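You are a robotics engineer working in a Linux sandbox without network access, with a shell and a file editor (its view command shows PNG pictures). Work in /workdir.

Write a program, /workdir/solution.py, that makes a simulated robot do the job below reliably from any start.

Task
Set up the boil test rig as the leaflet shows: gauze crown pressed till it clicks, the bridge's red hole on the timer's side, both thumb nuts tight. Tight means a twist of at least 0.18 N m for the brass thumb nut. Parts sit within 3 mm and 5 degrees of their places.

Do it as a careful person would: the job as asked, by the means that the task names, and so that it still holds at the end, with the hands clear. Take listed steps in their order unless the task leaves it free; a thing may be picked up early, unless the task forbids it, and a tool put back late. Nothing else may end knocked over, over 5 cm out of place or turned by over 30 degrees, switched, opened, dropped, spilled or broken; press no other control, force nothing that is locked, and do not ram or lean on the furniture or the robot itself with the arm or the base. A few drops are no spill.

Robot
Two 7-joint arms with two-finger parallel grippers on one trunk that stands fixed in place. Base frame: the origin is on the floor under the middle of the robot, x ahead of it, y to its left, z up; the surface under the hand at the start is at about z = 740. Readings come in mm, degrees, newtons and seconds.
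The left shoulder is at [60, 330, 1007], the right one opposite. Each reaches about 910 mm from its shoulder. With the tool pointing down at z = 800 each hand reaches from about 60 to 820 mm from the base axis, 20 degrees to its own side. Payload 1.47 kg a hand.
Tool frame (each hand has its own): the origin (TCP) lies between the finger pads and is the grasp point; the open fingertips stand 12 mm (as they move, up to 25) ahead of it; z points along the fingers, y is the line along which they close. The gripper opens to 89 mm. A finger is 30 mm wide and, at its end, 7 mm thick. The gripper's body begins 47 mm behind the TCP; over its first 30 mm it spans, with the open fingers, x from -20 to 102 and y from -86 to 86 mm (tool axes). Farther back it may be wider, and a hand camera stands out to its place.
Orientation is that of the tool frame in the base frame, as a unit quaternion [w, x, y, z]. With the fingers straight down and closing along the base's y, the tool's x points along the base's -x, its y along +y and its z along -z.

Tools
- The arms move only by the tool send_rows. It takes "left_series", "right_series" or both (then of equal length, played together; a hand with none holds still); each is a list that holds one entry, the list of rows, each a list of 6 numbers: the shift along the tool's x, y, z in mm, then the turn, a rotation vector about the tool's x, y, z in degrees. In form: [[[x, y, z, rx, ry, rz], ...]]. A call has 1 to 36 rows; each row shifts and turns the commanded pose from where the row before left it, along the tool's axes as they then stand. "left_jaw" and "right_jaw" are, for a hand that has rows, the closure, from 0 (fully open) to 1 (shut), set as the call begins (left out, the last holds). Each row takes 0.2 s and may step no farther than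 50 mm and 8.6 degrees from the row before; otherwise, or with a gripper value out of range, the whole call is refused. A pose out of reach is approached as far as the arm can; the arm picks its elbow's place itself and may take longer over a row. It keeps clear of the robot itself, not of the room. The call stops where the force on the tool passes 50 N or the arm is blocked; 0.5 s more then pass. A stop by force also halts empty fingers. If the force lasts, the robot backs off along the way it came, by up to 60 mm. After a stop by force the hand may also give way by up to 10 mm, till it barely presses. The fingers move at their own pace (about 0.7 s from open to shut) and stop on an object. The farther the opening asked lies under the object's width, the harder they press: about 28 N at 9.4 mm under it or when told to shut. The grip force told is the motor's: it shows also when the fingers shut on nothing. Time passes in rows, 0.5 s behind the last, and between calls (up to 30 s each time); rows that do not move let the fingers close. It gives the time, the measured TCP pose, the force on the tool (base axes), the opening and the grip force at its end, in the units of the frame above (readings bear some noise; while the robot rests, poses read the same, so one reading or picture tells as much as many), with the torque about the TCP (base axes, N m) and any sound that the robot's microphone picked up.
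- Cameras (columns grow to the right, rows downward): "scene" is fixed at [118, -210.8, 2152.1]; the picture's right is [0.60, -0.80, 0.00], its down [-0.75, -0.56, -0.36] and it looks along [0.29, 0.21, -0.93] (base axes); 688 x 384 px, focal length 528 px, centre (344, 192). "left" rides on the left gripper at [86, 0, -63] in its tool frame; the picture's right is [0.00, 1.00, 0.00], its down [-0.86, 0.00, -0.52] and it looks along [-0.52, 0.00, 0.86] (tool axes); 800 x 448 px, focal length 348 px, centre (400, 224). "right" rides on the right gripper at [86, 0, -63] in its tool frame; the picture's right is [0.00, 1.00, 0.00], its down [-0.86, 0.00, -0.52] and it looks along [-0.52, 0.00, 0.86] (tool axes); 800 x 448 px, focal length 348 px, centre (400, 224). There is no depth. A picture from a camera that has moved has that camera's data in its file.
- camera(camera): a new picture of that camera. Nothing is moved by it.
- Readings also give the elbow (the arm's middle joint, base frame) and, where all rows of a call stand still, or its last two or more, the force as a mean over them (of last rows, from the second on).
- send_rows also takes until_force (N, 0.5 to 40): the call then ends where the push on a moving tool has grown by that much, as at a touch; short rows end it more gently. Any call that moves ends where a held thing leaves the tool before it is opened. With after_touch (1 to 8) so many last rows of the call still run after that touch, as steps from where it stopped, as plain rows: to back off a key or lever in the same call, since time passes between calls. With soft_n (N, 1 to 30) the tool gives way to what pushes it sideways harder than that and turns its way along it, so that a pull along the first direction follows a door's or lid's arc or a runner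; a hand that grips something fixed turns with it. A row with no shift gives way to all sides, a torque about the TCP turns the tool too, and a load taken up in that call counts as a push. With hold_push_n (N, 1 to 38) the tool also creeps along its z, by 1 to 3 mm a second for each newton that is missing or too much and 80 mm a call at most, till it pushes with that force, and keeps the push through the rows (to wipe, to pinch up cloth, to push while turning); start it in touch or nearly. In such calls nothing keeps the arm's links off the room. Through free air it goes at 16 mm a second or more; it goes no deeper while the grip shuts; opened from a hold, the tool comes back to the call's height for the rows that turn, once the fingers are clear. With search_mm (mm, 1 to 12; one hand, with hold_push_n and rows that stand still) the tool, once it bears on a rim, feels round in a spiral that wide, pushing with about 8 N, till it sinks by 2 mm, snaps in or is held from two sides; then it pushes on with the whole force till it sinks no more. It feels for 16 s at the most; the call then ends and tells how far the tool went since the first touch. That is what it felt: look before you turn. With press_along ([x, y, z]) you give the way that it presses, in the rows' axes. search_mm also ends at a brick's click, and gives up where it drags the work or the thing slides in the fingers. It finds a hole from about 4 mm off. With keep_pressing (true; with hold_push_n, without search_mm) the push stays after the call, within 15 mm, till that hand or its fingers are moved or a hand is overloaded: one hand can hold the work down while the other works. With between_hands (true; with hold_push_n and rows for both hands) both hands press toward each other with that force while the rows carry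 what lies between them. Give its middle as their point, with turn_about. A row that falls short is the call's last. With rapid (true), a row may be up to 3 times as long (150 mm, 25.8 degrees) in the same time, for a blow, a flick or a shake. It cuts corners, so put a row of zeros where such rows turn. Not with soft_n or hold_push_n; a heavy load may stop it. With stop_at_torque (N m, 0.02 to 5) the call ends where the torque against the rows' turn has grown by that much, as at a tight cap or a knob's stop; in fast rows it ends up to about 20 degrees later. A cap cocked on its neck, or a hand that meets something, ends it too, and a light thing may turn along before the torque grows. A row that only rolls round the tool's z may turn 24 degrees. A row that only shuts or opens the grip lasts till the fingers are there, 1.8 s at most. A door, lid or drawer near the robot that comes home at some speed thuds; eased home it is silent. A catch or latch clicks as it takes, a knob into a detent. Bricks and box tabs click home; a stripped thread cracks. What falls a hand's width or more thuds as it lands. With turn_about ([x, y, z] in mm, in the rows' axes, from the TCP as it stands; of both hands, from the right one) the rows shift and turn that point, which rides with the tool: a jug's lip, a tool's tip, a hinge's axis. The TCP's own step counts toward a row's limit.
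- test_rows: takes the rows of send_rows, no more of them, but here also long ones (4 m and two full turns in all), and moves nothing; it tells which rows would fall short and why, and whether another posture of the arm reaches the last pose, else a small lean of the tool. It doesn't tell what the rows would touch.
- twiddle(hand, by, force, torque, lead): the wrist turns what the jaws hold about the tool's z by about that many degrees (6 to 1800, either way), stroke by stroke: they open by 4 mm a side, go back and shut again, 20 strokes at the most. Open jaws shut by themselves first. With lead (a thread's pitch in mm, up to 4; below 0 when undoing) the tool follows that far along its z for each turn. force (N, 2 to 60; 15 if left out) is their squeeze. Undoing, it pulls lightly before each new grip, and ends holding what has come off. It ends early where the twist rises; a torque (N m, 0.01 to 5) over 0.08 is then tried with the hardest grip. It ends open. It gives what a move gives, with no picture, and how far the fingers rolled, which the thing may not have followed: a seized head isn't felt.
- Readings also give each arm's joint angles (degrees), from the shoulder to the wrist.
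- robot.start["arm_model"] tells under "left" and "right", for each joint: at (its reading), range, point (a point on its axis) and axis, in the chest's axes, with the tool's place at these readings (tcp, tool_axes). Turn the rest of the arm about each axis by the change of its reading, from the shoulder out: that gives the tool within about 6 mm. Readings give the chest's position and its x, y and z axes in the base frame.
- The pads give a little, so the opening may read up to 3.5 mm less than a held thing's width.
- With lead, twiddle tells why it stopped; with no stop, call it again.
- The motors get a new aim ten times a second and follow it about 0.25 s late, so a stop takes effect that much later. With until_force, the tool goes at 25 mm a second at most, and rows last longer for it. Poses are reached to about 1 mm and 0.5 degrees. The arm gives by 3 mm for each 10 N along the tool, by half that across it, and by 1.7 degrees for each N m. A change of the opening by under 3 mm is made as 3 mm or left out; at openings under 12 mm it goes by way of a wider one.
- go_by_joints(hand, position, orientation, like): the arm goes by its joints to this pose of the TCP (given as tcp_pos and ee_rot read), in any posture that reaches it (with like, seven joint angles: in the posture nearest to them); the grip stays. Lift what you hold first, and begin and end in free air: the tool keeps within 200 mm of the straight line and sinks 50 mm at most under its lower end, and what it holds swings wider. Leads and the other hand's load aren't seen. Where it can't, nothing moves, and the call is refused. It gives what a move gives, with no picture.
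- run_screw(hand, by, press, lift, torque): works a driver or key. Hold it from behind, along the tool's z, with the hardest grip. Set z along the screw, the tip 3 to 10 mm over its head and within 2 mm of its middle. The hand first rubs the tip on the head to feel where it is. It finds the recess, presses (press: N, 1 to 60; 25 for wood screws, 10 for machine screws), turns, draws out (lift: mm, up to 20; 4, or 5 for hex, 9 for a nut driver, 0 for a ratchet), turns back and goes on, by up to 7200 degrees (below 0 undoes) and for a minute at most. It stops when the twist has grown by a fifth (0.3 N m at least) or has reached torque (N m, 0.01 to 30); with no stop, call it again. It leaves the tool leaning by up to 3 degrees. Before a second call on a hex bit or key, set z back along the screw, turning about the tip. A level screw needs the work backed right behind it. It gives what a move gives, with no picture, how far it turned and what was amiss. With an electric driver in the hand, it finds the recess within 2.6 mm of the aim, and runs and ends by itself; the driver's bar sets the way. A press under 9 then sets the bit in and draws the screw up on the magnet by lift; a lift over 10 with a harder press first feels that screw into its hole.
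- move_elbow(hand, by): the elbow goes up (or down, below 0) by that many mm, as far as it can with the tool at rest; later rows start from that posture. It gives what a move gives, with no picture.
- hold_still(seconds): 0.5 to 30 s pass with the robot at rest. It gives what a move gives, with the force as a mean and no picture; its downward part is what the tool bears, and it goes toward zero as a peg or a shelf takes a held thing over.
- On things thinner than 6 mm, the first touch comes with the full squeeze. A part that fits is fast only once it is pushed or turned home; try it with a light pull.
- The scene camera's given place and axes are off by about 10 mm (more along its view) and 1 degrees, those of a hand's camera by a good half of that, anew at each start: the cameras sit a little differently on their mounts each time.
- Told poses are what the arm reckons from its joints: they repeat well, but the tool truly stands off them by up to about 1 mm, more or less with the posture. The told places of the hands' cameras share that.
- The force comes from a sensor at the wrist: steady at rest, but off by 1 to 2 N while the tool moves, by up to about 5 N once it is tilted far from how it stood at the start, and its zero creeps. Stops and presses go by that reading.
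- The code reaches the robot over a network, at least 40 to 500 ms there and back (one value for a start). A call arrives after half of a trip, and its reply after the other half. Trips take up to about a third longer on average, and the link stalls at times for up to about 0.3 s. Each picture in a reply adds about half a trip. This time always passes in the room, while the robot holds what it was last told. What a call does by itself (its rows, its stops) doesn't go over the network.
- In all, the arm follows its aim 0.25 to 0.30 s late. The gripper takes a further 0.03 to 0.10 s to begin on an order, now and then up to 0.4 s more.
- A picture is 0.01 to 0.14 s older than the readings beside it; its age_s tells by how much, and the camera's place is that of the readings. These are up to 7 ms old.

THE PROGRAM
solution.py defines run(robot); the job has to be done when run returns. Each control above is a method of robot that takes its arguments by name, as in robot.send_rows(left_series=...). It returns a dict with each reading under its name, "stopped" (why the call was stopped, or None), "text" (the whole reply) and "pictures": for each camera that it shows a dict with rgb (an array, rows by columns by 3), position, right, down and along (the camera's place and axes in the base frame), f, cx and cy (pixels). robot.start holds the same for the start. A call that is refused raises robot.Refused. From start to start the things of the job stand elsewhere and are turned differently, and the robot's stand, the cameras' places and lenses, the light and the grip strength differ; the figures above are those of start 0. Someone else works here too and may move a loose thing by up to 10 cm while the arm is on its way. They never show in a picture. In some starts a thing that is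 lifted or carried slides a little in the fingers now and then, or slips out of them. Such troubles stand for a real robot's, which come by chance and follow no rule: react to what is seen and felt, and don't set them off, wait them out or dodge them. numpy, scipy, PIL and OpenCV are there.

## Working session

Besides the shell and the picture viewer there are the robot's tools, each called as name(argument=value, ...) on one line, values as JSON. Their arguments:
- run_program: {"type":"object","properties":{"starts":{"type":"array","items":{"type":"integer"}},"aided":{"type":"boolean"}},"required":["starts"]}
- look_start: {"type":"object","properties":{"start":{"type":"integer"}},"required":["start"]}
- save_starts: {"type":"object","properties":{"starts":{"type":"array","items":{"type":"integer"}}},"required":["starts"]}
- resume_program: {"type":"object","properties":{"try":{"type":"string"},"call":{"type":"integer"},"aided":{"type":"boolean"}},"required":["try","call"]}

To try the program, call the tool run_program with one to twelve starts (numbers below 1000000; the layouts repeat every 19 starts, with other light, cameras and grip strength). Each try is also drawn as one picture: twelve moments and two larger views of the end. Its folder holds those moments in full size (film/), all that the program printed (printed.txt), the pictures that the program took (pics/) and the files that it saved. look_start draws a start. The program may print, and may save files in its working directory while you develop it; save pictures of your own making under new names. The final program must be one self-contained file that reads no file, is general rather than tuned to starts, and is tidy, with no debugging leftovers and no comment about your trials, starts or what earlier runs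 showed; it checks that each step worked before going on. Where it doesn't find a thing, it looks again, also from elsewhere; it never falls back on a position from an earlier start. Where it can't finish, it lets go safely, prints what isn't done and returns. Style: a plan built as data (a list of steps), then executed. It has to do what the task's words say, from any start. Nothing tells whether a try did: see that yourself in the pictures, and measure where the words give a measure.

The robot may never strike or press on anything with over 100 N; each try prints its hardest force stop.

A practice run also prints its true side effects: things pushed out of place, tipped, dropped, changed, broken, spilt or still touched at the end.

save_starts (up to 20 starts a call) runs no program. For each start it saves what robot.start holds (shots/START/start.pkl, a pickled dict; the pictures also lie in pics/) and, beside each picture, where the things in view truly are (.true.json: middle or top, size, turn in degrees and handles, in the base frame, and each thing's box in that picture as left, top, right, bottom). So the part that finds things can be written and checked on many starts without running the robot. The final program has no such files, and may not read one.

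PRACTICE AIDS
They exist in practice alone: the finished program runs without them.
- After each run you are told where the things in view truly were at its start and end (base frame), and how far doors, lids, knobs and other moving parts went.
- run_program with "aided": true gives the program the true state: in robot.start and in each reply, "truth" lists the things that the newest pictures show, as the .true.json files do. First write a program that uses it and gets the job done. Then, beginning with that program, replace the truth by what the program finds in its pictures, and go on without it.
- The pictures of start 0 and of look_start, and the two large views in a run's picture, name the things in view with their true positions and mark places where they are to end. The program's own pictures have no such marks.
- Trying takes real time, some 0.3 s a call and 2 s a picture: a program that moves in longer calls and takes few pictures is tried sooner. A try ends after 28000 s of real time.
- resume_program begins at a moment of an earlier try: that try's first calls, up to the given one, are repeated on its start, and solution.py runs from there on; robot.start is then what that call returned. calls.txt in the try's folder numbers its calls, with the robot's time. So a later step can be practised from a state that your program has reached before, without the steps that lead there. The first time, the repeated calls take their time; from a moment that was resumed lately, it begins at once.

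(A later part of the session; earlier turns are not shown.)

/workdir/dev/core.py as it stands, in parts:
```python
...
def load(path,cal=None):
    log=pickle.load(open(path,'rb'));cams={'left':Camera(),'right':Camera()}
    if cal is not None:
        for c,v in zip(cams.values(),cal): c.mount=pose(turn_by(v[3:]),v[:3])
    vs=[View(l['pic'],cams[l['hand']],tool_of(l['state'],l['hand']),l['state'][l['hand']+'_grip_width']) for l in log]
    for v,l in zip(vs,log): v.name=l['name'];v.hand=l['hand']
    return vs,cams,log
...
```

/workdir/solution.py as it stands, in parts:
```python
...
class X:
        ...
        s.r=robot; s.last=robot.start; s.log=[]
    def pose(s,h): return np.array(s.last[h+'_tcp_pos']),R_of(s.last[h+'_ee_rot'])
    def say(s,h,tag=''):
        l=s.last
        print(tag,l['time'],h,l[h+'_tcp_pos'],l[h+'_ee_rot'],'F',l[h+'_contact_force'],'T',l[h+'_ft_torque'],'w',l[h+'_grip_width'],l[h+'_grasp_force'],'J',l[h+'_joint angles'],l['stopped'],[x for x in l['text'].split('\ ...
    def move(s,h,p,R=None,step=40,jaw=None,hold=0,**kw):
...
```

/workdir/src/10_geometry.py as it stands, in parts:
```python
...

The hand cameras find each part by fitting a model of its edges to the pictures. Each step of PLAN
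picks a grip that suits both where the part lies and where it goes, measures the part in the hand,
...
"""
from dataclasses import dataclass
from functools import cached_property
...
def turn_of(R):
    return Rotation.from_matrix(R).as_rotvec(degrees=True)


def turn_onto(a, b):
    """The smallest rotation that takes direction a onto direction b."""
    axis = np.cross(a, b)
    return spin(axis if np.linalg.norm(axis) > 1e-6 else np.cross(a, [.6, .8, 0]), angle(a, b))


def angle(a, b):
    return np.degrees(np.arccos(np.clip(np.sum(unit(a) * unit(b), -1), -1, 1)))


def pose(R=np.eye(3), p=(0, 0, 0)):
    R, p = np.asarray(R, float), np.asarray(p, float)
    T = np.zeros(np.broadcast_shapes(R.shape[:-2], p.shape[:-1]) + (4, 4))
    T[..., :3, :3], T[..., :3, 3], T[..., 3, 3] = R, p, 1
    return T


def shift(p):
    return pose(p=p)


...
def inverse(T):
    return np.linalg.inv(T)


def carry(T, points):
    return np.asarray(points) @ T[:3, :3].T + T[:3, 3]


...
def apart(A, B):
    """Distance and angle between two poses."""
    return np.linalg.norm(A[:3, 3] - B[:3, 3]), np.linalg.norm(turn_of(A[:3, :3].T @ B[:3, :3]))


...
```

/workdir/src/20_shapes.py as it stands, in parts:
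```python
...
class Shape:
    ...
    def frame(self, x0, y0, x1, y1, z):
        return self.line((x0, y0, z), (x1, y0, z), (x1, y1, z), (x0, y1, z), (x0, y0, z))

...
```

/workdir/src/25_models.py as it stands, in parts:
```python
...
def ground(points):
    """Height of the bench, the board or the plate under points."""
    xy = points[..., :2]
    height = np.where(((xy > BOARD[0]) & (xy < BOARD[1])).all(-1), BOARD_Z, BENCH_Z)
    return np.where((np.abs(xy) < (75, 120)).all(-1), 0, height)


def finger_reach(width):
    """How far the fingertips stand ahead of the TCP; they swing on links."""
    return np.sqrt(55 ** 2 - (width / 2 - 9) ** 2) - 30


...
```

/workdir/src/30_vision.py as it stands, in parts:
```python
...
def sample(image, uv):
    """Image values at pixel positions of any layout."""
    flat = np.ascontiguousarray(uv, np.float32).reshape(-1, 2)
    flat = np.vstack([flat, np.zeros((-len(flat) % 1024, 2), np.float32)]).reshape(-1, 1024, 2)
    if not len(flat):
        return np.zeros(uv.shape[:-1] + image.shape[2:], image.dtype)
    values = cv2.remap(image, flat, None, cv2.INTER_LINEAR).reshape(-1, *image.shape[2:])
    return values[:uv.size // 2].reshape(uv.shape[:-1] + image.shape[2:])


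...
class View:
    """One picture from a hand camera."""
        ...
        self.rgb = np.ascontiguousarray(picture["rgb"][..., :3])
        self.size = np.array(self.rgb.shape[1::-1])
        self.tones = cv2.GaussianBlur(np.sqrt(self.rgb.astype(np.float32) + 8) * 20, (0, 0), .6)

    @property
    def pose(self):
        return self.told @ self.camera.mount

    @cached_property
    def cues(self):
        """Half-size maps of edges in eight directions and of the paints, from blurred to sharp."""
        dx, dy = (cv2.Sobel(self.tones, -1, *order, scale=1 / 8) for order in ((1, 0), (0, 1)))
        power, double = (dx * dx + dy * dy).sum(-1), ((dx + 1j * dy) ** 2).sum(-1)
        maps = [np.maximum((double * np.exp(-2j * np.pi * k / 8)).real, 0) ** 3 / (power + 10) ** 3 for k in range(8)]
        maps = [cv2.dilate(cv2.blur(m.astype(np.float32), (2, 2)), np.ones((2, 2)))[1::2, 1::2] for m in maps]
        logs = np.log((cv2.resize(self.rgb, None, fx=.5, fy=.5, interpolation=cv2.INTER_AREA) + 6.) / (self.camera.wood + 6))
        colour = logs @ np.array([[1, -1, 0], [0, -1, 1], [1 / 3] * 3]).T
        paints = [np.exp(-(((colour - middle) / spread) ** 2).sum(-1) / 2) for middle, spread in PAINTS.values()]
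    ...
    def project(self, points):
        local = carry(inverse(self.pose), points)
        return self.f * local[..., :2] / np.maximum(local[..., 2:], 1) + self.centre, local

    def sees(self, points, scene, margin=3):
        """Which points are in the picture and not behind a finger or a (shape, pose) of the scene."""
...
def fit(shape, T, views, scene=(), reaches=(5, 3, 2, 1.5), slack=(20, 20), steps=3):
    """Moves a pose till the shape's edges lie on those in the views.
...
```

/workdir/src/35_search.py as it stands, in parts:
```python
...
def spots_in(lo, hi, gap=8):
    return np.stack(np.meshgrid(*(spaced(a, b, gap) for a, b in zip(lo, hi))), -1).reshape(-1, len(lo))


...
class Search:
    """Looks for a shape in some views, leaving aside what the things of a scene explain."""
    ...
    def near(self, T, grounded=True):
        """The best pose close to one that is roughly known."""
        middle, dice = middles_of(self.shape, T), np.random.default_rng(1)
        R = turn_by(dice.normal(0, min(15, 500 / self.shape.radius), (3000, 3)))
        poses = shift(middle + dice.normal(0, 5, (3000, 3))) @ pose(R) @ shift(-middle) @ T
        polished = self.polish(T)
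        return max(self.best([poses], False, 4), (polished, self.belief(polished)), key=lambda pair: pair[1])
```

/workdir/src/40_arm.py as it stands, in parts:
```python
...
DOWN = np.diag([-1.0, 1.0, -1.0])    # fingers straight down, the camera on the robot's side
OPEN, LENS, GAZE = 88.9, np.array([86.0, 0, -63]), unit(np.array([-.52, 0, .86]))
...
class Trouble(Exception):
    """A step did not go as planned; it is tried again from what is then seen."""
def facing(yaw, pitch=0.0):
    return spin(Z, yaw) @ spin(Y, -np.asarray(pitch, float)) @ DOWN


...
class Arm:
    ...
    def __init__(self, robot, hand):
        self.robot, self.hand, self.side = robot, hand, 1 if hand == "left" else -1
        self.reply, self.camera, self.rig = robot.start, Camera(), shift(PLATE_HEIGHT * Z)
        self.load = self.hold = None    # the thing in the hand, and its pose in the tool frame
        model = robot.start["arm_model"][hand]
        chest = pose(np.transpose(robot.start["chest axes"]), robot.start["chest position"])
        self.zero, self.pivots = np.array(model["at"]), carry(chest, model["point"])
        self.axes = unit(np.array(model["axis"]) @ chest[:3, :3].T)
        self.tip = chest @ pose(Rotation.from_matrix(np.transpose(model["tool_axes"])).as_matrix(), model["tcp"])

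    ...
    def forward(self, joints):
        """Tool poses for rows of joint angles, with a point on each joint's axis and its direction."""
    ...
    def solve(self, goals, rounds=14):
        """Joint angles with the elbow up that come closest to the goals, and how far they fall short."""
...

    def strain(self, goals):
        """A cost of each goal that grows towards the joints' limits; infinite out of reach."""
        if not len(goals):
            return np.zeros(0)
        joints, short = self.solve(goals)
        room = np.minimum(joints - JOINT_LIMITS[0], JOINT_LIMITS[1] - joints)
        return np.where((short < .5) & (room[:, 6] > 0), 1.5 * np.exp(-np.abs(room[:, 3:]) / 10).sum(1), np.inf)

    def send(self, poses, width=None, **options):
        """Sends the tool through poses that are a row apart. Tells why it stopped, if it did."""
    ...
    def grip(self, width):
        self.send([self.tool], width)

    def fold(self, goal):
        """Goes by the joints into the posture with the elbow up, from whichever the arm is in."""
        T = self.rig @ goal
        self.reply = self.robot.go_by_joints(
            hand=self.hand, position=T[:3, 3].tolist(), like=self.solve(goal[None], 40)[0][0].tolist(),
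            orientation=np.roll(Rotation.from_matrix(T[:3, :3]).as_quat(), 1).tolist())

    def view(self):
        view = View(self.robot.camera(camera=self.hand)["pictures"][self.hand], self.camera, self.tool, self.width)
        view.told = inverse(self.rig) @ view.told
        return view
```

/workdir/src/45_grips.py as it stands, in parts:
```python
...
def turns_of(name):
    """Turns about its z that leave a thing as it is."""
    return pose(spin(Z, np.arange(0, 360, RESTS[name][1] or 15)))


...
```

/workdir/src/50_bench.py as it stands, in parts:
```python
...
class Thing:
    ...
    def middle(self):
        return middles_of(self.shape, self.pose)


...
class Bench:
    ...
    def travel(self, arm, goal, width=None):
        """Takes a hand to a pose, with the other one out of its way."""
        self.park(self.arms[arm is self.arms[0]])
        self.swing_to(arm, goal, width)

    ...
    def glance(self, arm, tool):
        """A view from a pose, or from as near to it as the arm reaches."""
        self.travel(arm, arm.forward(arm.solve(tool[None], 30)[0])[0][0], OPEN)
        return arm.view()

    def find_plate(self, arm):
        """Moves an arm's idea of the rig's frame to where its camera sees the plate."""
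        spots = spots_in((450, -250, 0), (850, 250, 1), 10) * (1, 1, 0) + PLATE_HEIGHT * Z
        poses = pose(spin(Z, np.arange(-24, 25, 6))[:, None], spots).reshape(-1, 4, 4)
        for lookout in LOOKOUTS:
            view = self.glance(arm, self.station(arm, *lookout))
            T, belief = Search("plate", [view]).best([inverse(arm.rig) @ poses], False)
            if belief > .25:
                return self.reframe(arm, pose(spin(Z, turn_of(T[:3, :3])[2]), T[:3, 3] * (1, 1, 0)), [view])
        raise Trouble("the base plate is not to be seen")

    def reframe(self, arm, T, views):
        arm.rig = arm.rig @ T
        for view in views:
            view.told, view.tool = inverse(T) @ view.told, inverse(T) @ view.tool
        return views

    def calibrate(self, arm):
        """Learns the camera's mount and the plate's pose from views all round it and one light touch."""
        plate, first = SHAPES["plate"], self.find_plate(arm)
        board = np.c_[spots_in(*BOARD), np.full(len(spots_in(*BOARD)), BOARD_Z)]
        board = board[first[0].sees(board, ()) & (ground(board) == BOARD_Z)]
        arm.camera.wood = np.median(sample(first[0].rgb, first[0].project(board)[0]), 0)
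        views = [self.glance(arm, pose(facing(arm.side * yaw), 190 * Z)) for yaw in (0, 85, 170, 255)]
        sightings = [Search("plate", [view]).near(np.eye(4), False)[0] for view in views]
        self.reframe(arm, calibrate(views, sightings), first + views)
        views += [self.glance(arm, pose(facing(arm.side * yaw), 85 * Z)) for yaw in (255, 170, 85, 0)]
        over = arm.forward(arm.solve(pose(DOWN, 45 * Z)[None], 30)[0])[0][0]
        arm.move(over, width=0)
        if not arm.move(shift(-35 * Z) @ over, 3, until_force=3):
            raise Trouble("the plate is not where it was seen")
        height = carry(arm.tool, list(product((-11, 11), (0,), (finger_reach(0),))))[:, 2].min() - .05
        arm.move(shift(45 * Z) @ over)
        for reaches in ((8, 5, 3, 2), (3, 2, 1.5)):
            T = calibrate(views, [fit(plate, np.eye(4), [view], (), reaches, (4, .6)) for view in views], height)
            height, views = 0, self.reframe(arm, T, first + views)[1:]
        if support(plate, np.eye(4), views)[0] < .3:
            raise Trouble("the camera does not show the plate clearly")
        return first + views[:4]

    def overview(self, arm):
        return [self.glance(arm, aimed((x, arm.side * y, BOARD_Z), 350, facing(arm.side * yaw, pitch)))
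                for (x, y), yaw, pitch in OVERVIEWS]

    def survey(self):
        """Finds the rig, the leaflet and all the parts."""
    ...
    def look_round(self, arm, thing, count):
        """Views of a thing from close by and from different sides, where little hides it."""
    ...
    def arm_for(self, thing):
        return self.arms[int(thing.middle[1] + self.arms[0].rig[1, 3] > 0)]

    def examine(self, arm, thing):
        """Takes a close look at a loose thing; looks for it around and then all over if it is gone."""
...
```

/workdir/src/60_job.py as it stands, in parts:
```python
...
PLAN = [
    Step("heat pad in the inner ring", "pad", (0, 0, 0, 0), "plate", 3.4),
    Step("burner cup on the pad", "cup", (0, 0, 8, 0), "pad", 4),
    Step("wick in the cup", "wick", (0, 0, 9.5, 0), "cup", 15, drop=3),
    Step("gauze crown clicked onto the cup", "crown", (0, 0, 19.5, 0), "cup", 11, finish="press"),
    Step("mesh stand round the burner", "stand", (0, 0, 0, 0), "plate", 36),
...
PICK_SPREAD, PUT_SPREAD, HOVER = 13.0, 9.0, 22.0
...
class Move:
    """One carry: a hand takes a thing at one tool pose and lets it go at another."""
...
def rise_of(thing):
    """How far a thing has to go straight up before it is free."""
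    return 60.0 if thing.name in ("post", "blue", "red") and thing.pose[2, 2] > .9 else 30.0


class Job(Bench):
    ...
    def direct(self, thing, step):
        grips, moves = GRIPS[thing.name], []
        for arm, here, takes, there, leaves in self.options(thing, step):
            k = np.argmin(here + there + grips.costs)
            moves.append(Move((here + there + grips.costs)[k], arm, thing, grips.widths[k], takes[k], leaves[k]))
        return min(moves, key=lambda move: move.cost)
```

```bash
cd /workdir && python3 - <<'E'
p='src/30_vision.py';s=open(p).read()
s=s.replace('''    @cached_property
    def cues(self):''','''    def within(self, frame):
        """The same view, with its poses given in another frame."""
        view = copy(self)
        view.told, view.tool = inverse(frame) @ self.told, inverse(frame) @ self.tool
        return view

    @cached_property
    def cues(self):''')
open(p,'w').write(s)
p='src/10_geometry.py';s=open(p).read()
s=s.replace("from dataclasses import","from copy import copy\nfrom dataclasses import")
open(p,'w').write(s)
p='src/40_arm.py';s=open(p).read()
s=s.replace('''        view = View(self.robot.camera(camera=self.hand)["pictures"][self.hand], self.camera, self.tool, self.width)
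        view.told = inverse(self.rig) @ view.told
        return view
''','''        picture = self.robot.camera(camera=self.hand)["pictures"][self.hand]
        return View(picture, self.camera, self.rig @ self.tool, self.width).within(self.rig)

    def reframe(self, T, views):
        """Takes a pose as the rig's frame from now on; gives the views in it."""
        self.rig = self.rig @ T
        return [view.within(T) for view in views]
''')
open(p,'w').write(s)
p='src/50_bench.py';s=open(p).read()
a=s.index('    def reframe');b=s.index('    def calibrate')
s=s[:a]+s[b:]
s=s.replace("self.reframe(arm, pose(","arm.reframe(pose(")
a=s.index('    def calibrate');b=s.index('    def overview')
s=s[:a]+'''    def calibrate(self, arm):
        """Learns the camera's mount and the plate's pose from views all round it and one light touch."""
        plate, views = SHAPES["plate"], self.find_plate(arm)
        board = spots_in((*BOARD[0], BOARD_Z - 1), (*BOARD[1], BOARD_Z + 1))
        board = board[views[0].sees(board, ()) & (ground(board) == BOARD_Z)]
        arm.camera.wood = np.median(sample(views[0].rgb, views[0].project(board)[0]), 0)
        views += [self.glance(arm, pose(facing(arm.side * yaw), 190 * Z)) for yaw in (0, 85, 170, 255)]
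        sightings = [Search("plate", [view]).near(np.eye(4), False)[0] for view in views]
        views = arm.reframe(calibrate(views, sightings), views)
        views += [self.glance(arm, pose(facing(arm.side * yaw), 85 * Z)) for yaw in (255, 170, 85, 0)]
        over = arm.nearest(pose(DOWN, 45 * Z))
        arm.move(over, width=0)
        if not arm.move(shift(-35 * Z) @ over, 3, until_force=3):
            raise Trouble("the plate is not where it was seen")
        height = carry(arm.tool, [(x, 0, finger_reach(0)) for x in (-11, 11)])[:, 2].min()
        arm.move(shift(45 * Z) @ over)
        for reaches, face in (((8, 5, 3, 2), height), ((3, 2, 1.5), 0)):
            sightings = [fit(plate, np.eye(4), [view], (), reaches, (4, .6)) for view in views]
            views = arm.reframe(calibrate(views, sightings, face), views)
        if support(plate, np.eye(4), views)[0] < .3:
            raise Trouble("the camera does not show the plate clearly")
        return views[:5]

'''+s[b:]
s=s.replace("arm.forward(arm.solve(tool[None], 30)[0])[0][0]","arm.nearest(tool)")
open(p,'w').write(s)
p='src/40_arm.py';s=open(p).read()
s=s.replace('''    def strain(self''','''    def nearest(self, goal):
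        return self.forward(self.solve(goal[None], 30)[0])[0][0]

    def strain(self''')
open(p,'w').write(s)
E
cat >> src/60_job.py <<'E'

    def take(self, move):
        """Grips a thing and lifts it clear."""
        arm, thing, scene = move.arm, move.thing, self.scene(move.thing)
        self.travel(arm, move.take @ shift(-40 * Z), min(move.width + PICK_SPREAD, OPEN))
        views = [arm.view()]
        seen = fit(thing.shape, thing.pose, views, scene, slack=(1, 1))
        if support(thing.shape, seen, views, scene)[0] < .2:
            raise Trouble(f"the {thing.name} is no longer where it was")
        arm.move(move.take, 10, until_force=6)
        if apart(arm.tool, move.take)[0] > 2.5:
            arm.move(move.take @ shift(-40 * Z))
            raise Trouble(f"the fingers met something on the way to the {thing.name}")
        planned, found = inverse(move.take) @ thing.pose, inverse(arm.tool) @ thing.pose
        arm.grip(move.width - 10)
        arm.load, arm.hold = thing, shift((found - planned)[:3, 3] * (1, 0, 1)) @ planned
        if not move.width - 5 < arm.width < move.width + 4:
            raise Trouble(f"the fingers did not close on the {thing.name} as planned")
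        if arm.move(shift(rise_of(thing) * Z) @ arm.tool, 10):
            raise Trouble(f"the {thing.name} did not come up")
        self.inspect(arm)

    def inspect(self, arm):
        """Measures how the load sits in the hand."""
        view = arm.view()
        shape, views = arm.load.shape, [view.within(arm.tool)]
        arm.hold = fit(shape, arm.hold, views, (), (8, 5, 3, 2, 1.5), (2, 1, .3, .5, 2, .5))
        if support(shape, arm.hold, views)[0] < .15:
            raise Trouble(f"the {arm.load.name} is not in the hand")
        return view

    def aim(self, arm, seat):
        """The tool pose that puts the load in a seat, turned as little as its likenesses allow."""
        held = arm.tool @ arm.hold
        if RESTS[arm.load.name][1]:
            seat = min(seat @ turns_of(arm.load.name), key=lambda T: apart(T, held)[1])
        else:
            seat = pose(turn_onto(held[:3, 2], seat[:3, 2]) @ held[:3, :3], seat[:3, 3])
        return seat @ inverse(arm.hold)

    def seat_of(self, step, view, arm):
        """A step's seat, from where its host shows in a view."""
        host = min((t for t in self.things if t.name == step.host), key=lambda t: apart(t.pose, step.pose)[0])
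        scene = self.scene(host, arm.load) + [(arm.load.shape, arm.tool @ arm.hold)]
        seen = fit(host.shape, host.pose, [view], scene, (3, 2, 1.5), (.3, .3, .02, .01, .01, .02))
        offset = seen[:3, 3] - (0, 0, 0)
        return shift(offset * (1, 1, 0) * (step.host != "post")) @ step.pose

    def put(self, move, step):
        arm, thing = move.arm, move.thing
        self.travel(arm, shift((step.entry + HOVER) * Z) @ move.leave)
        view = self.inspect(arm)
        tool = self.aim(arm, self.seat_of(step, view, arm))
        arm.move(shift((step.entry + 5) * Z) @ tool, 10)
        arm.move(shift(-2.5 * Z) @ tool, 3, until_force=3)
        if arm.tool[2, 3] - tool[2, 3] > step.drop + 1.5 and step.finish != "screw":
            arm.send([arm.tool] * 3, hold_push_n=10, search_mm=4, press_along=(-arm.tool[2, :3]).tolist())
        if step.finish == "press":
            arm.send([arm.tool] * 10, hold_push_n=25, press_along=(-arm.tool[2, :3]).tolist())
        if step.finish == "screw":
            for _ in range(2):
                arm.reply = arm.robot.twiddle(hand=arm.hand, by=1800, torque=.25, lead=1.25)
        thing.pose, thing.loose, arm.load = arm.tool @ arm.hold, False, None
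        arm.grip(min(move.width + PUT_SPREAD, OPEN))
        arm.move(arm.tool @ shift(-40 * Z), 10)

    def check(self, arm, thing, step):
        views = self.look_round(arm, thing, 2)
        thing.pose = fit(thing.shape, thing.pose, views, self.scene(thing), slack=(2, 2))
        return apart(thing.pose, step.pose)[0], angle(thing.pose[:3, 2], Z), support(thing.shape, thing.pose, views, self.scene(thing))

    def do(self, step):
        thing = min((t for t in self.things if t.name == step.part and t.loose), key=lambda t: self.direct(t, step).cost)
        self.examine(self.arm_for(thing), thing)
        move = self.direct(thing, step)
        if not np.isfinite(move.cost):
            raise Trouble("no grip")
        self.take(move)
        self.put(move, step)
        self.check(move.arm, thing, step)
E
cat > src/90_run.py <<'E'


def run(robot):
    job = Job(robot)
    job.survey()
    for step in PLAN:
        job.do(step)
E
cat > dev/harness.py <<'E'


# ================= dev harness
import pickle as _pk, time as _tm, traceback as _tb, sys as _sys, os as _os
np.set_printoptions(precision=2,suppress=True,linewidth=250)
_log=open('log.txt','w');_S=dict(n=0,depth=0,t0=_tm.time(),pics=[],job=None,t=0)
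def _say(*a): _log.write('%4d %s'%(_S['n'],' '*_S['depth'])+' '.join(map(str,a))+'\n');_log.flush()
_print=print
def print(*a): _say('PRINT',*a);_print(*a)
def _vec(T): return np.r_[T[:3,3],turn_of(T[:3,:3])]
def _fmt(v):
    if isinstance(v,np.ndarray): return str(_vec(v)) if v.shape==(4,4) else str(v) if v.size<9 else 'arr%s'%(v.shape,)
    if isinstance(v,(float,np.floating)): return '%.2f'%v
    if isinstance(v,(tuple,list)): return '('+' '.join(_fmt(x) for x in v[:8])+')'
    n=type(v).__name__
    if n=='Thing': return '<%s %s t%.0f>'%(v.name,v.middle.round(1),angle(v.pose[:3,2],Z))
    if n=='Arm': return v.hand
    if n=='Step': return repr(v.text[:14])
    if n=='Move':
        R=(inverse(v.thing.pose)@v.take)[:3,:3]
        return 'Move(%s %s c%.1f w%.0f p%.0f lean%.0f/%.0f)'%(v.arm.hand,v.thing.name,v.cost,v.width,np.degrees(np.arctan2(-R[2,0],-R[2,2])),angle(v.take[:3,2],-Z),angle(v.leave[:3,2],-Z))
    return n if n in('View','Job','Search','Shape') else str(v)
class _Proxy:
    def __init__(s,r): s.r=r;s.start=r.start;s.Refused=r.Refused
    def __getattr__(s,name):
        def call(**kw):
            _S['n']+=1
            try: r=getattr(s.r,name)(**kw)
            except s.r.Refused as e: _say('REFUSED',name,e);raise
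            _S['t']=r.get('time',_S['t'])
            if name=='camera':
                h=kw['camera'];a=[a for a in _S['job'].arms if a.hand==h][0];p=dict(r['pictures'][h]);p.pop('rgb')
                _S['pics'].append(dict(n=_S['n'],hand=h,pic=p,truth=r.get('truth'),tool=a.tool,width=a.width,rig=a.rig,mount=a.camera.mount,wood=a.camera.wood,load=a.load and a.load.name,hold=a.hold,things=[(t.name,t.pose,t.loose) for t in _S['job'].things]))
                return r
            h=kw.get('hand') or ('left' if 'left_series' in kw else 'right');a=[a for a in _S['job'].arms if a.hand==h][0]
            extra=[x[:260] for x in r['text'].split('\n') if x and not x.startswith(('left_','right_','chest','time'))]
            opts={k:(np.round(v,2) if k!='hand' else v) for k,v in kw.items() if 'series' not in k and k not in('position','orientation','like','press_along')}
            if h+'_tcp_pos' in r and (opts.keys()-{h+'_jaw'} or extra or len(kw.get(h+'_series',[[]])[0])<2 or VERBOSE):
                _say('.',h[0],name,*['%s=%s'%kv for kv in opts.items()],'p',carry(inverse(a.rig),r[h+'_tcp_pos']).round(1),'F',r[h+'_contact_force'],'w',r[h+'_grip_width'],r[h+'_grasp_force'],*extra)
            return r
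        return call
def _trace(cls,name,before=False,post=None):
    f=getattr(cls,name,None)
    if f is None: return
    def g(*a,**k):
        args=' '.join(_fmt(x) for x in a[1:])
        if before: _say('>',name,args,'[%.0fs/%.0fs]'%(_S['t'],_tm.time()-_S['t0']))
        _S['depth']+=1
        try: r=f(*a,**k)
        finally: _S['depth']-=1
        if not before or r is not None or post: _say('<',name,'' if before else args,'->',_fmt(r),post(*a) if post else '')
        return r
    setattr(cls,name,g)
_support=support
def support(shape,T,views,scene=()):
    r=_support(shape,T,views,scene)
    if _sys._getframe(1).f_code.co_name not in('belief','<lambda>'): _say('support',_sys._getframe(1).f_code.co_name,'%.2f %d'%r,_vec(T))
    return r
VERBOSE=False;RESUME=None;STOP=None
for _n in 'do take put survey recover tighten press'.split(): _trace(Job,_n,True)
_trace(Job,'calibrate',True,lambda j,a:'%s %s'%(_vec(a.rig),_vec(a.camera.mount)))
_trace(Job,'examine',True,lambda j,a,t,*r:_fmt(t))
for _n in 'seat_of check choose'.split(): _trace(Job,_n)
def _checkpoint(job,k):
    _pk.dump(dict(k=k,n=_S['n'],things=[(t.name,t.pose,t.loose) for t in job.things],arms=[dict({f:getattr(a,f) for f in('rig','zero','pivots','axes','tip')},mount=a.camera.mount,wood=a.camera.wood,reply={x:y for x,y in a.reply.items() if x!='pictures'}) for a in job.arms]),open('ck%d.pkl'%k,'wb'))
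    _say('CHECKPOINT',k)
_init=Job.__init__
def _newinit(s,robot):
    _S['job']=s
    if RESUME and 'arm_model' not in robot.start: robot.start=dict(_pk.load(open('/workdir/shots/0/start.pkl','rb')),**robot.start)
    _init(s,robot)
Job.__init__=_newinit
_survey=Job.survey
def _newsurvey(job):
    if not RESUME:
        _survey(job);_say(*[_fmt(t) for t in job.things]);return
    c=_pk.load(open('/workdir/runs/'+RESUME,'rb'));_S['n']=c['n'];_S['k0']=c['k'];del PLAN[:c['k']]
    job.things=[Thing(*t) for t in c['things']]
    for a,d in zip(job.arms,c['arms']):
        a.camera.mount=d.pop('mount');a.camera.wood=d.pop('wood');a.__dict__.update(d)
Job.survey=_newsurvey
_do=Job.do;_ALL=list(PLAN)
def _newdo(job,step):
    k=_ALL.index(step);_checkpoint(job,k)
    if k==STOP: raise KeyboardInterrupt
    return _do(job,step)
Job.do=_newdo
_run=run
def run(robot):
    try: _run(_Proxy(robot))
    except KeyboardInterrupt: pass
    except BaseException: _say(_tb.format_exc());_print('EXC',_tb.format_exc()[-300:])
    _pk.dump(_S['pics'],open('pics.pkl','wb'));_print('calls',_S['n'],'sim %.0f real %.0f cpu %.0f'%(_S['t'],_tm.time()-_S['t0'],_tm.process_time()))
E
cat > dev/build.sh <<'E'
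#!/bin/bash
# dev build: src + harness + extra python lines given as arguments
cd /workdir; cat src/*.py dev/harness.py > solution.py; for l in "$@"; do echo "$l" >> solution.py; done; python3 -m py_compile solution.py && rm -rf __pycache__
E
chmod +x dev/build.sh; dev/build.sh 'STOP=7'; cat /tmp/d0.txt /tmp/d1.txt
```

```text
(no output)
```

run_program(starts=[7], aided=true)

```text
start 7: the program ran to its end; ended at 263 s after 122 calls; force stops 0; side effects: br wick is still touched; picture: runs/010_start7/film.png
truly, at the start (base frame, mm): cream heat pad middle [447.0, 237.0, 758.0], turned -103.0 degrees; blue burner cup middle [614.0, 308.0, 760.0], turned -115.0 degrees; black felt wick middle [491.0, 322.0, 763.0], turned 176.0 degrees; tall mesh pot stand middle [530.0, 250.0, 784.0], turned -90.0 degrees; tapered test pot middle [417.0, -229.0, 781.0], turned -81.0 degrees; vented test pot lid middle [433.0, -411.0, 764.0], turned -74.0 degrees; half windscreen middle [674.0, 174.0, 794.0], turned -76.0 degrees; half windscreen middle [640.0, -278.0, 794.0], turned -56.0 degrees; square post middle [530.0, -305.0, 831.0], turned -90.0 degrees; square post middle [530.0, -375.0, 831.0], turned -90.0 degrees; thermometer bridge middle [485.0, -50.0, 757.0], turned -90.0 degrees; blue dial thermometer middle [606.0, -390.0, 799.0], turned -90.0 degrees; red dial thermometer middle [700.0, -433.0, 754.0], turned -68.0 degrees; yellow timer middle [516.0, -265.0, 761.0], turned -163.0 degrees; gauze crown middle [558.0, 128.0, 760.0], turned -177.0 degrees; brass thumb nut middle [447.0, 146.0, 759.0], turned -108.0 degrees
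truly, at the end (base frame, mm): cream heat pad middle [614.0, -50.0, 768.0], turned -37.0 degrees; blue burner cup middle [614.0, -49.0, 778.0], turned -121.0 degrees; black felt wick middle [491.0, 322.0, 763.0], turned 176.0 degrees; tall mesh pot stand middle [530.0, 250.0, 784.0], turned -90.0 degrees; tapered test pot middle [417.0, -229.0, 781.0], turned -81.0 degrees; vented test pot lid middle [433.0, -411.0, 764.0], turned -74.0 degrees; half windscreen middle [674.0, 174.0, 794.0], turned -76.0 degrees; half windscreen middle [640.0, -278.0, 794.0], turned -56.0 degrees; square post middle [530.0, -305.0, 831.0], turned -90.0 degrees; square post middle [530.0, -375.0, 831.0], turned -90.0 degrees; thermometer bridge middle [485.0, -50.0, 757.0], turned -90.0 degrees; blue dial thermometer middle [606.0, -390.0, 799.0], turned -90.0 degrees; red dial thermometer middle [700.0, -433.0, 754.0], turned -68.0 degrees; yellow timer middle [516.0, -265.0, 761.0], turned -163.0 degrees; gauze crown middle [558.0, 128.0, 760.0], turned -177.0 degrees; brass thumb nut middle [447.0, 146.0, 759.0], turned -108.0 degrees
solution.py:96: RuntimeWarning: Mean of empty slice.
  picks, gap = [], np.linalg.norm(rows[:, :3] - rows[:, :3].mean(0), axis=1) + 1e3
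  ret = um.true_divide(
EXC take(move)
    ~~~~~~~~~^^^^^^
  File "solution.py", line 1379, in g
    try: r=f(*a,**k)
           ~^^^^^^^^
  File "solution.py", line 1261, in take
    raise Trouble(f"the fingers did not close on the {thing.name} as planned")
<run_path>.Trouble: the fingers did not close on the wick as planned

calls 122 sim 263 real 279 cpu 97
```

```bash
cd /workdir && cat runs/010_start7/log.txt | cut -c1-420; cat /tmp/d0.txt /tmp/d1.txt | grep -v Warn
```

```text
   0 > survey  [0s/0s]
   1  . r go_by_joints hand=right p [ 399.7 -230.3  317.9] F [0.1, -0.2, 0.1] w 88.8 0.1
   2  . l go_by_joints hand=left p [399.5 229.4 317.5] F [0.0, -0.2, 0.1] w 88.8 0.1
   2  > calibrate right [5s/3s]
   3   . l send_rows p [330.2 450.7 287.7] F [0.4, 0.0, 0.6] w 88.8 0.0 left joints allow a turn about the tool's z of: [120.0, -360.0]
   4   . r send_rows right_jaw=0.0 p [ 400.3 -229.3  318.1] F [0.1, -0.2, -0.1] w 88.8 0.3 right joints allow a turn about the tool's z of: [360.0, -30.0]
   6   . r send_rows right_jaw=0.0 p [ -1.    0.2 188. ] F [0.2, -0.2, 0.1] w 88.8 0.1 right joints allow a turn about the tool's z of: [350.0, -30.0]
   8   . r send_rows right_jaw=0.0 p [ -0.2  -0.4 191.4] F [0.1, -0.2, 0.0] w 88.8 0.0 right joints allow a turn about the tool's z of: [260.0, -110.0]
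  10   . r send_rows right_jaw=0.0 p [ -0.   -0.4 189.9] F [0.0, -0.2, 0.1] w 88.8 0.0 right joints allow a turn about the tool's z of: [180.0, -200.0]
  12   . r send_rows right_jaw=0.0 p [ -0.4  -0.1 189.8] F [0.2, -0.1, 0.0] w 88.8 0.1 right joints allow a turn about the tool's z of: [90.0, -280.0]
  14   . r send_rows right_jaw=0.0 p [ 0.4 -0.7 84.2] F [0.1, -0.1, 0.1] w 88.8 0.1 right joints allow a turn about the tool's z of: [100.0, -300.0]
  16   . r send_rows right_jaw=0.0 p [ 0.   0.1 85.8] F [0.3, -0.1, 0.0] w 88.8 0.1 right joints allow a turn about the tool's z of: [180.0, -200.0]
  18   . r send_rows right_jaw=0.0 p [ 0.2  0.  85.2] F [0.3, -0.3, 0.0] w 88.8 0.0 right joints allow a turn about the tool's z of: [270.0, -130.0]
  20   . r send_rows right_jaw=0.0 p [-0.1 -0.4 84.8] F [0.1, 0.1, 0.0] w 88.8 0.0 right joints allow a turn about the tool's z of: [350.0, -30.0]
  22   . r send_rows right_jaw=1.0 p [-0.4  0.5 44.8] F [0.1, -0.2, -0.2] w 0.0 22.9 right joints allow a turn about the tool's z of: [360.0, -50.0]
  23   . r send_rows until_force=3 p [ 0.3  0.5 28.2] F [-0.3, 0.1, 0.4] w 0.0 22.7 right joints allow a turn about the tool's z of: [360.0, -50.0] stopped in row 8 (right hand): the force on the tool changed by as much as was asked; the commanded pose now lies on the row's line, as far along as the tool got
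  24   . r send_rows p [-0.2 -0.4 90.1] F [0.2, -0.1, -0.3] w 0.0 22.5 right joints allow a turn about the tool's z of: [350.0, -40.0]
  24   support calibrate 0.63 12698 [0. 0. 0. 0. 0. 0.]
  24  < calibrate  -> (View View View View View) [616.02 -50.69 762.02   0.     0.     0.03] [-2.32  8.36 -2.8   0.19  0.46  0.32]
  25  . r send_rows right_jaw=0.0 p [-176.9 -325.4  244.7] F [-0.2, -0.1, -0.2] w 88.8 0.0 right joints allow a turn about the tool's z of: [330.0, -10.0]
  27  . r send_rows right_jaw=0.0 p [ -25.7 -273.3  238.8] F [0.1, -0.2, -0.1] w 88.8 0.0 right joints allow a turn about the tool's z of: [340.0, -20.0]
  29  . r send_rows right_jaw=0.0 p [  -4.7 -249.6  243.6] F [0.2, -0.5, -0.2] w 88.8 0.1 right joints allow a turn about the tool's z of: [270.0, -90.0]
  31  . r send_rows right_jaw=0.0 p [-171.6 -201.1  243.5] F [0.5, 0.1, -0.2] w 88.8 0.1 right joints allow a turn about the tool's z of: [210.0, -230.0]
  33  . r send_rows right_jaw=0.0 p [ -17.4 -260.3  243.1] F [0.3, 0.5, -0.1] w 88.8 0.0 right joints allow a turn about the tool's z of: [70.0, -300.0]
  34  > calibrate left [59s/47s]
  35   . r send_rows p [-287.2 -399.1  287.4] F [0.3, 0.2, -0.3] w 88.8 0.0 right joints allow a turn about the tool's z of: [360.0, -120.0]
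  36   . l send_rows left_jaw=0.0 p [399.3 229.3 318.1] F [0.0, 0.4, -0.1] w 88.8 0.0 left joints allow a turn about the tool's z of: [30.0, -360.0]
  38   . l send_rows left_jaw=0.0 p [ -0.1   0.4 189.1] F [-0.3, -0.4, -0.3] w 88.8 0.0 left joints allow a turn about the tool's z of: [40.0, -340.0]
  40   . l send_rows left_jaw=0.0 p [  0.4   0.7 191.6] F [0.1, -0.1, 0.0] w 88.8 0.0 left joints allow a turn about the tool's z of: [120.0, -250.0]
  42   . l send_rows left_jaw=0.0 p [ -0.2  -0.2 190. ] F [-0.1, -0.4, 0.2] w 88.8 0.1 left joints allow a turn about the tool's z of: [210.0, -170.0]
  44   . l send_rows left_jaw=0.0 p [ -0.   -0.1 190.2] F [0.2, -0.2, 0.2] w 88.8 0.1 left joints allow a turn about the tool's z of: [290.0, -80.0]
  46   . l send_rows left_jaw=0.0 p [-0.8  0.1 84.5] F [0.3, -0.3, 0.1] w 88.8 0.2 left joints allow a turn about the tool's z of: [300.0, -80.0]
  48   . l send_rows left_jaw=0.0 p [ 0.7  0.7 84.1] F [-0.2, 0.1, -0.2] w 88.8 0.2 left joints allow a turn about the tool's z of: [210.0, -170.0]
  50   . l send_rows left_jaw=0.0 p [-0.1 -0.5 85.9] F [-0.2, -0.2, 0.2] w 88.8 0.1 left joints allow a turn about the tool's z of: [130.0, -250.0]
  52   . l send_rows left_jaw=0.0 p [ 0.1 -0.9 84.8] F [0.0, -0.3, 0.0] w 88.8 0.1 left joints allow a turn about the tool's z of: [40.0, -340.0]
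  54   . l send_rows left_jaw=1.0 p [-0.7 -0.  44.9] F [0.1, -0.2, 0.1] w 0.0 22.4 left joints allow a turn about the tool's z of: [40.0, -340.0]
  55   . l send_rows until_force=3 p [ 0.5  0.4 22.8] F [0.1, 0.0, -0.2] w 0.0 22.8 left joints allow a turn about the tool's z of: [40.0, -340.0] stopped in row 9 (left hand): the force on the tool changed by as much as was asked; the commanded pose now lies on the row's line, as far along as the tool got
  56   . l send_rows p [-0.   0.3 90.4] F [0.2, -0.4, -0.2] w 0.0 23.4 left joints allow a turn about the tool's z of: [40.0, -340.0]
  56   support calibrate 0.48 12959 [0. 0. 0. 0. 0. 0.]
  56  < calibrate  -> (View View View View View) [615.31 -49.08 761.72   0.     0.     0.14] [ 0.87 -1.34 -3.28 -0.49 -0.06 -0.26]
  57  . l send_rows left_jaw=0.0 p [-177.8  324.2  245.7] F [-0.2, -0.6, -0.3] w 88.8 0.0 left joints allow a turn about the tool's z of: [20.0, -320.0]
  59  . l send_rows left_jaw=0.0 p [-25.1 273.9 239.7] F [-0.2, -0.2, 0.4] w 88.8 0.2 left joints allow a turn about the tool's z of: [40.0, -330.0]
  61  . l send_rows left_jaw=0.0 p [ -5.1 249.9 243.2] F [0.0, 0.0, -0.1] w 88.8 0.1 left joints allow a turn about the tool's z of: [100.0, -260.0]
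  63  . l send_rows left_jaw=0.0 p [-171.1  200.5  244.4] F [-0.2, 0.2, -0.1] w 88.8 0.0 left joints allow a turn about the tool's z of: [250.0, -190.0]
  65  . l send_rows left_jaw=0.0 p [-17.1 259.5 242.3] F [0.5, 0.7, 0.2] w 88.8 0.2 left joints allow a turn about the tool's z of: [300.0, -70.0]
  66 <plate [-1.8 -3.  -0.5] t0> <board [ -36.1 -111.9   -4.8] t0> <leaflet [228.8  72.4 111.5] t30> <bridge [-130.2   -0.3   -5. ] t0> <post [ -85.3 -324.9   69.5] t0> <post [ -85.2 -255.1   69.5] t0> <timer [ -99.3 -214.8   -0.6] t3> <nut [-168.1  196.1   -1.7] t0> <nut [-220.3  -58.6   -1.7] t0> <cup [  0.2 359.2  -3.7] t0> <wick [-124.   372.3   -0.6] t0> <crown [-57.  178.3   1.7] t0> <lid [-182.2 -361.    -3.4]
  66 CHECKPOINT 0
  66 > do 'heat pad in th' [118s/173s]
  66  > examine left <pad [-168.   287.1   -3.8] t0> [118s/174s]
  67   . l send_rows left_jaw=0.0 p [-173.7  263.2   84.4] F [0.2, 0.1, 0.1] w 88.8 0.1 left joints allow a turn about the tool's z of: [300.0, -50.0]
  69   . l send_rows left_jaw=0.0 p [-81.9 318.4  98.7] F [-0.1, -0.2, 0.3] w 88.8 0.0 left joints allow a turn about the tool's z of: [240.0, -160.0]
  71   . l send_rows left_jaw=0.0 p [-176.3  239.8   72.3] F [-0.3, 0.2, 0.1] w 88.8 0.0 left joints allow a turn about the tool's z of: [150.0, -220.0]
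  72  < examine  -> 0.44 <pad [-167.9  287.3   -3.8] t0>
  72  > take Move(right pad c1.4 w58 p0 lean0/0) [160s/196s]
  73   . l send_rows p [-284.   499.3  288.5] F [-0.6, -0.2, -0.1] w 88.8 0.1 left joints allow a turn about the tool's z of: [120.0, -360.0]
  74   . r send_rows right_jaw=0.2 p [-167.1  287.8   58.6] F [0.1, -0.4, -0.3] w 70.8 0.1 right joints allow a turn about the tool's z of: [150.0, -220.0]
  75   support take 0.55 264 [-167.27  287.03  -10.32   -0.22   -0.25   25.01]
  76   . r send_rows until_force=6 p [-167.4  287.2   18.3] F [-0.5, -0.6, -0.4] w 70.8 0.1 right joints allow a turn about the tool's z of: [150.0, -230.0]
  77   . r send_rows right_jaw=0.46 p [-167.6  287.    18.5] F [0.0, -0.3, -0.3] w 57.6 24.7 right joints allow a turn about the tool's z of: [150.0, -230.0]
  78   . r send_rows p [-167.2  287.1   48.6] F [0.4, -0.2, -0.6] w 57.6 24.3 right joints allow a turn about the tool's z of: [150.0, -220.0]
  79   support inspect 0.43 256 [ -0.04   0.83  28.53 179.96   0.    -0.32]
  79  > put Move(right pad c1.4 w58 p0 lean0/0) 'heat pad in th' [176s/206s]
  80   . r send_rows p [-0.2  0.2 52.4] F [0.1, -0.4, -0.6] w 57.6 24.2 right joints allow a turn about the tool's z of: [260.0, -140.0]
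  81   support inspect 0.50 254 [  -1.28    1.05   28.49 -179.93   -0.     -0.13]
  81   < seat_of 'heat pad in th' View right -> [ 0.21 -0.    0.    0.    0.    0.  ] 
  82   . r send_rows p [-0.8  1.4 36.4] F [0.0, -0.1, -0.8] w 57.6 24.2 right joints allow a turn about the tool's z of: [260.0, -140.0]
  83   . r send_rows until_force=3 p [-1.5  1.1 28.3] F [0.3, -0.2, -0.7] w 57.6 24.8 right joints allow a turn about the tool's z of: [260.0, -140.0] stopped in row 4 (right hand): the force on the tool changed by as much as was asked; the commanded pose now lies on the row's line, as far along as the tool got
  84   . r send_rows right_jaw=0.25 p [-1.7  1.4 28.2] F [0.0, -0.4, -0.4] w 66.4 0.1 right joints allow a turn about the tool's z of: [260.0, -140.0]
  85   . r send_rows p [-1.   1.5 68.5] F [0.0, -0.2, -0.4] w 66.4 0.0 right joints allow a turn about the tool's z of: [260.0, -140.0]
  86   . r send_rows right_jaw=0.0 p [-0.5 -1.9 96.6] F [-0.1, -0.3, -0.5] w 88.4 0.2 right joints allow a turn about the tool's z of: [260.0, -130.0]
  88   . r send_rows right_jaw=0.0 p [25.3  0.8 93.9] F [0.1, -0.3, -0.5] w 88.4 0.1 right joints allow a turn about the tool's z of: [160.0, -210.0]
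  89   support check 0.65 512 [-0.85  0.12 -0.76  0.23  0.2  90.13]
  89  < check right <pad [-0.5 -0.1  5.9] t0> 'heat pad in th' -> (1.15 0.27 (0.65 512)) 
  89 CHECKPOINT 1
  89 > do 'burner cup on ' [191s/218s]
  89  > examine left <cup [  0.2 359.2  -3.7] t0> [191s/219s]
  90   . r send_rows p [-285.2 -400.4  286.3] F [0.1, -0.1, -0.4] w 88.4 0.0 right joints allow a turn about the tool's z of: [360.0, -120.0]
  91   . l send_rows left_jaw=0.0 p [  1.3 361.7  83.8] F [-0.4, 0.1, -0.4] w 88.8 0.1 left joints allow a turn about the tool's z of: [60.0, -330.0]
  93   . l send_rows left_jaw=0.0 p [ 22.9 359.   81.4] F [0.0, 0.4, 0.1] w 88.8 0.1 left joints allow a turn about the tool's z of: [190.0, -200.0]
  95   . l send_rows left_jaw=0.0 p [  8.5 405.   71.8] F [0.1, 0.2, -0.4] w 88.8 0.1 left joints allow a turn about the tool's z of: [280.0, -130.0]
  96  < examine  -> 0.48 <cup [ -1.  357.9  -2.7] t1>
  96  > take Move(left cup c0.9 w52 p-0 lean1/0) [208s/233s]
  97   . l send_rows left_jaw=0.26 p [ -0.4 356.5  58.2] F [-0.2, -0.3, 0.1] w 66.0 0.0 left joints allow a turn about the tool's z of: [210.0, -210.0]
  98   support take 0.43 274 [ -1.23 357.71 -10.22   0.69   0.41  -4.96]
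  99   . l send_rows until_force=6 p [ -0.4 358.5  20. ] F [-0.1, -0.2, -0.1] w 66.0 0.0 left joints allow a turn about the tool's z of: [210.0, -210.0]
 100   . l send_rows left_jaw=0.52 p [ -0.7 358.7  19.9] F [-0.2, 0.0, 0.5] w 52.8 26.9 left joints allow a turn about the tool's z of: [210.0, -210.0]
 101   . l send_rows p [ -0.2 358.   50. ] F [-0.4, 0.2, -0.2] w 52.8 26.8 left joints allow a turn about the tool's z of: [210.0, -210.0]
 102   support inspect 0.39 271 [   0.29    0.24   29.41 -179.55    0.01    2.34]
 102  > put Move(left cup c0.9 w52 p-0 lean1/0) 'burner cup on ' [218s/241s]
 103   . l send_rows p [-1.  -0.1 61.5] F [-0.1, 0.1, 0.0] w 52.4 25.9 left joints allow a turn about the tool's z of: [210.0, -170.0]
 104   support inspect 0.37 271 [   0.08   -0.07   29.53 -179.19   -0.      0.62]
 104   < seat_of 'burner cup on ' View left -> [-0.89 -0.01  8.    0.    0.    0.  ] 
 105   . l send_rows p [ 0.4  0.5 47. ] F [-0.3, -0.2, 0.2] w 52.4 26.8 left joints allow a turn about the tool's z of: [210.0, -170.0]
 106   . l send_rows until_force=3 p [-0.9  0.2 37.5] F [-0.1, -0.8, 1.2] w 52.4 26.5 left joints allow a turn about the tool's z of: [210.0, -170.0] stopped in row 5 (left hand): the force on the tool changed by as much as was asked; the commanded pose now lies on the row's line, as far along as the tool got
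 107   . l send_rows left_jaw=0.31 p [-0.9  0.3 37.4] F [-0.1, -0.2, 0.3] w 61.2 0.0 left joints allow a turn about the tool's z of: [210.0, -170.0]
 108   . l send_rows p [-0.2  0.3 77.6] F [-0.3, -0.3, -0.2] w 61.2 0.0 left joints allow a turn about the tool's z of: [210.0, -170.0]
 109   . l send_rows left_jaw=0.0 p [ -4.5   1.2 101.8] F [0.0, 0.2, -0.1] w 88.8 0.1 left joints allow a turn about the tool's z of: [210.0, -180.0]
 111   . l send_rows left_jaw=0.0 p [22.4 39.5 90.5] F [0.0, 0.1, 0.0] w 88.8 0.0 left joints allow a turn about the tool's z of: [270.0, -110.0]
 112   support check 0.47 513 [ -0.75   0.36   7.89   1.16   0.23 -14.97]
 112  < check left <cup [-1.1 -0.1 14.6] t0> 'burner cup on ' -> (0.84 1.18 (0.47 513)) 
 112 CHECKPOINT 2
 112 > do 'wick in the cu' [234s/256s]
 112  > examine left <wick [-124.   372.3   -0.6] t0> [234s/257s]
 113   . l send_rows left_jaw=0.0 p [-101.1  410.8   73.3] F [0.3, 0.0, 0.1] w 88.8 0.1 left joints allow a turn about the tool's z of: [210.0, -160.0]
 115   . l send_rows left_jaw=0.0 p [-113.8  352.8   83.2] F [-0.3, -0.3, 0.2] w 88.8 0.1 left joints allow a turn about the tool's z of: [130.0, -220.0]
 117   . l send_rows left_jaw=0.0 p [-121.3  370.4   85.6] F [0.0, 0.0, 0.2] w 88.8 0.0 left joints allow a turn about the tool's z of: [320.0, -30.0]
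 118  < examine  -> 0.56 <wick [-123.8  372.    -0.6] t0>
 118  > take Move(left wick c1.8 w43 p4 lean4/4) [251s/271s]
 119   . l send_rows left_jaw=0.37 p [-120.4  370.5   68.5] F [-0.4, -0.1, -0.1] w 56.0 0.1 left joints allow a turn about the tool's z of: [150.0, -240.0]
 120   support take 0.76 119 [-124.53  372.29  -10.91    0.42    0.6    -0.99]
 121   . l send_rows until_force=6 p [-122.9  371.2   28.4] F [0.3, 0.2, 0.2] w 56.0 0.0 left joints allow a turn about the tool's z of: [150.0, -240.0]
 122   . l send_rows left_jaw=0.63 p [-122.   370.8   29.3] F [0.8, 0.0, 1.9] w 34.4 3.7 left joints allow a turn about the tool's z of: [150.0, -240.0]
 122 Traceback (most recent call last):
  File "solution.py", line 1420, in run
    try: _run(_Proxy(robot))
         ~~~~^^^^^^^^^^^^^^^
  File "solution.py", line 1330, in run
    job.do(step)
    ~~~~~~^^^^^^
  File "solution.py", line 1416, in _newdo
    return _do(job,step)
  File "solution.py", line 1379, in g
    try: r=f(*a,**k)
           ~^^^^^^^^
  File "solution.py", line 1321, in do
    self.take(move)
    ~~~~~~~~~^^^^^^
  File "solution.py", line 1379, in g
    try: r=f(*a,**k)
           ~^^^^^^^^
  File "solution.py", line 1261, in take
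    raise Trouble(f"the fingers did not close on the {thing.name} as planned")
<run_path>.Trouble: the fingers did not close on the wick as planned

0 101s leaflet 0.67  bri 0.68 pos 0.54 pos 0.50 tim 0.62 nut 0.57 nut 0.53[d97.7 t0/0 ~-224,-9] cup 0.56 wic 0.70 cro 0.64 lid 0.70 pad 0.63 blu 0.46 red 0.62 pot 0.56[d14.2 t0/0 -201,-221] sta 0.45 scr 0.53 scr 0.44
2 86s leaflet 0.67  bri 0.63 pos 0.56 pos 0.57 tim 0.59 nut 0.53 nut 0.49 cup 0.54 wic 0.53 cro 0.56 lid 0.71 pad 0.58 blu 0.50 red 0.60 pot 0.53 sta 0.39 scr 0.45 scr 0.47
4 91s leaflet 0.62  bri 0.64 pos 0.47 pos 0.43 tim 0.47[d0.6 t29/34 -114,-390] nut 0.53 nut 0.54 cup 0.52 wic 0.58 cro 0.60 lid 0.63 pad 0.61 blu 0.54 red 0.57 pot 0.41 sta 0.36 scr 0.46 scr 0.34
6 111s leaflet 0.47  bri 0.62 pos 0.49 pos 0.50 tim 0.60 nut 0.55 nut 0.55[d252.2 t0/0 ~-208,-86] cup 0.48[d3.0 t16/17 -120,401] wic 0.63 cro 0.56 lid 0.71 pad 0.61 blu 0.46[d3.2 t93/95 -40,-347] red 0.61 pot 0.52 sta 0.42 scr 0.47 scr 0.40
8 85s leaflet 0.59  bri 0.67 pos 0.55 pos 0.50 tim 0.60 nut 0.59 nut 0.57 cup 0.57 wic 0.59 cro 0.55 lid 0.71 pad 0.63 blu 0.60 red 0.47 pot 0.40[d14.4 t21/22 -247,-134] sta 0.42 scr 0.48 scr 0.41
1 99s leaflet 0.69  bri 0.66 pos 0.54 pos 0.56 tim 0.52 nut 0.60 nut 0.53 cup 0.53 wic 0.57 cro 0.57 lid 0.61 pad 0.60 blu 0.50 red 0.48 pot 0.47 sta 0.46 scr 0.52 scr 0.50
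3 86s leaflet 0.68  bri 0.64 pos 0.55 pos 0.52 tim 0.52 nut 0.54[d182.8 t0/0 ~-186,-114] nut 0.53 cup 0.44 wic 0.52 cro 0.53 lid 0.71 pad 0.58 blu 0.44 red 0.61 pot 0.50 sta 0.33 scr 0.46 scr 0.26[d313.7 t89/10 -171,-6]
5 87s leaflet 0.70  bri 0.68 pos 0.43 pos 0.45 tim 0.54 nut 0.60 nut 0.58 cup 0.59 wic 0.68 cro 0.59 lid 0.69 pad 0.62 blu 0.45 red 0.56 pot 0.44 sta 0.47 scr 0.49 scr 0.40
7 114s leaflet 0.54  bri 0.53 pos 0.53 pos 0.48 tim 0.53 nut 0.52 nut 0.46[d0.9 t5/0 -220,-58] cup 0.44 wic 0.57 cro 0.51 lid 0.66 pad 0.60 blu 0.60 red 0.46[d5.2 t91/87 84,-381] pot 0.44 sta 0.27 scr 0.42 scr 0.38
9 85s leaflet 0.74  bri 0.68 pos 0.47 pos 0.46 tim 0.55 nut 0.58[d297.2 t0/0 ~-211,-199] nut 0.55 cup 0.59 wic 0.62 cro 0.58 lid 0.69 pad 0.62 blu 0.44 red 0.58 pot 0.40[d10.0 t15/15 -202,-407] sta 0.44 scr 0.45 scr 0.41
```

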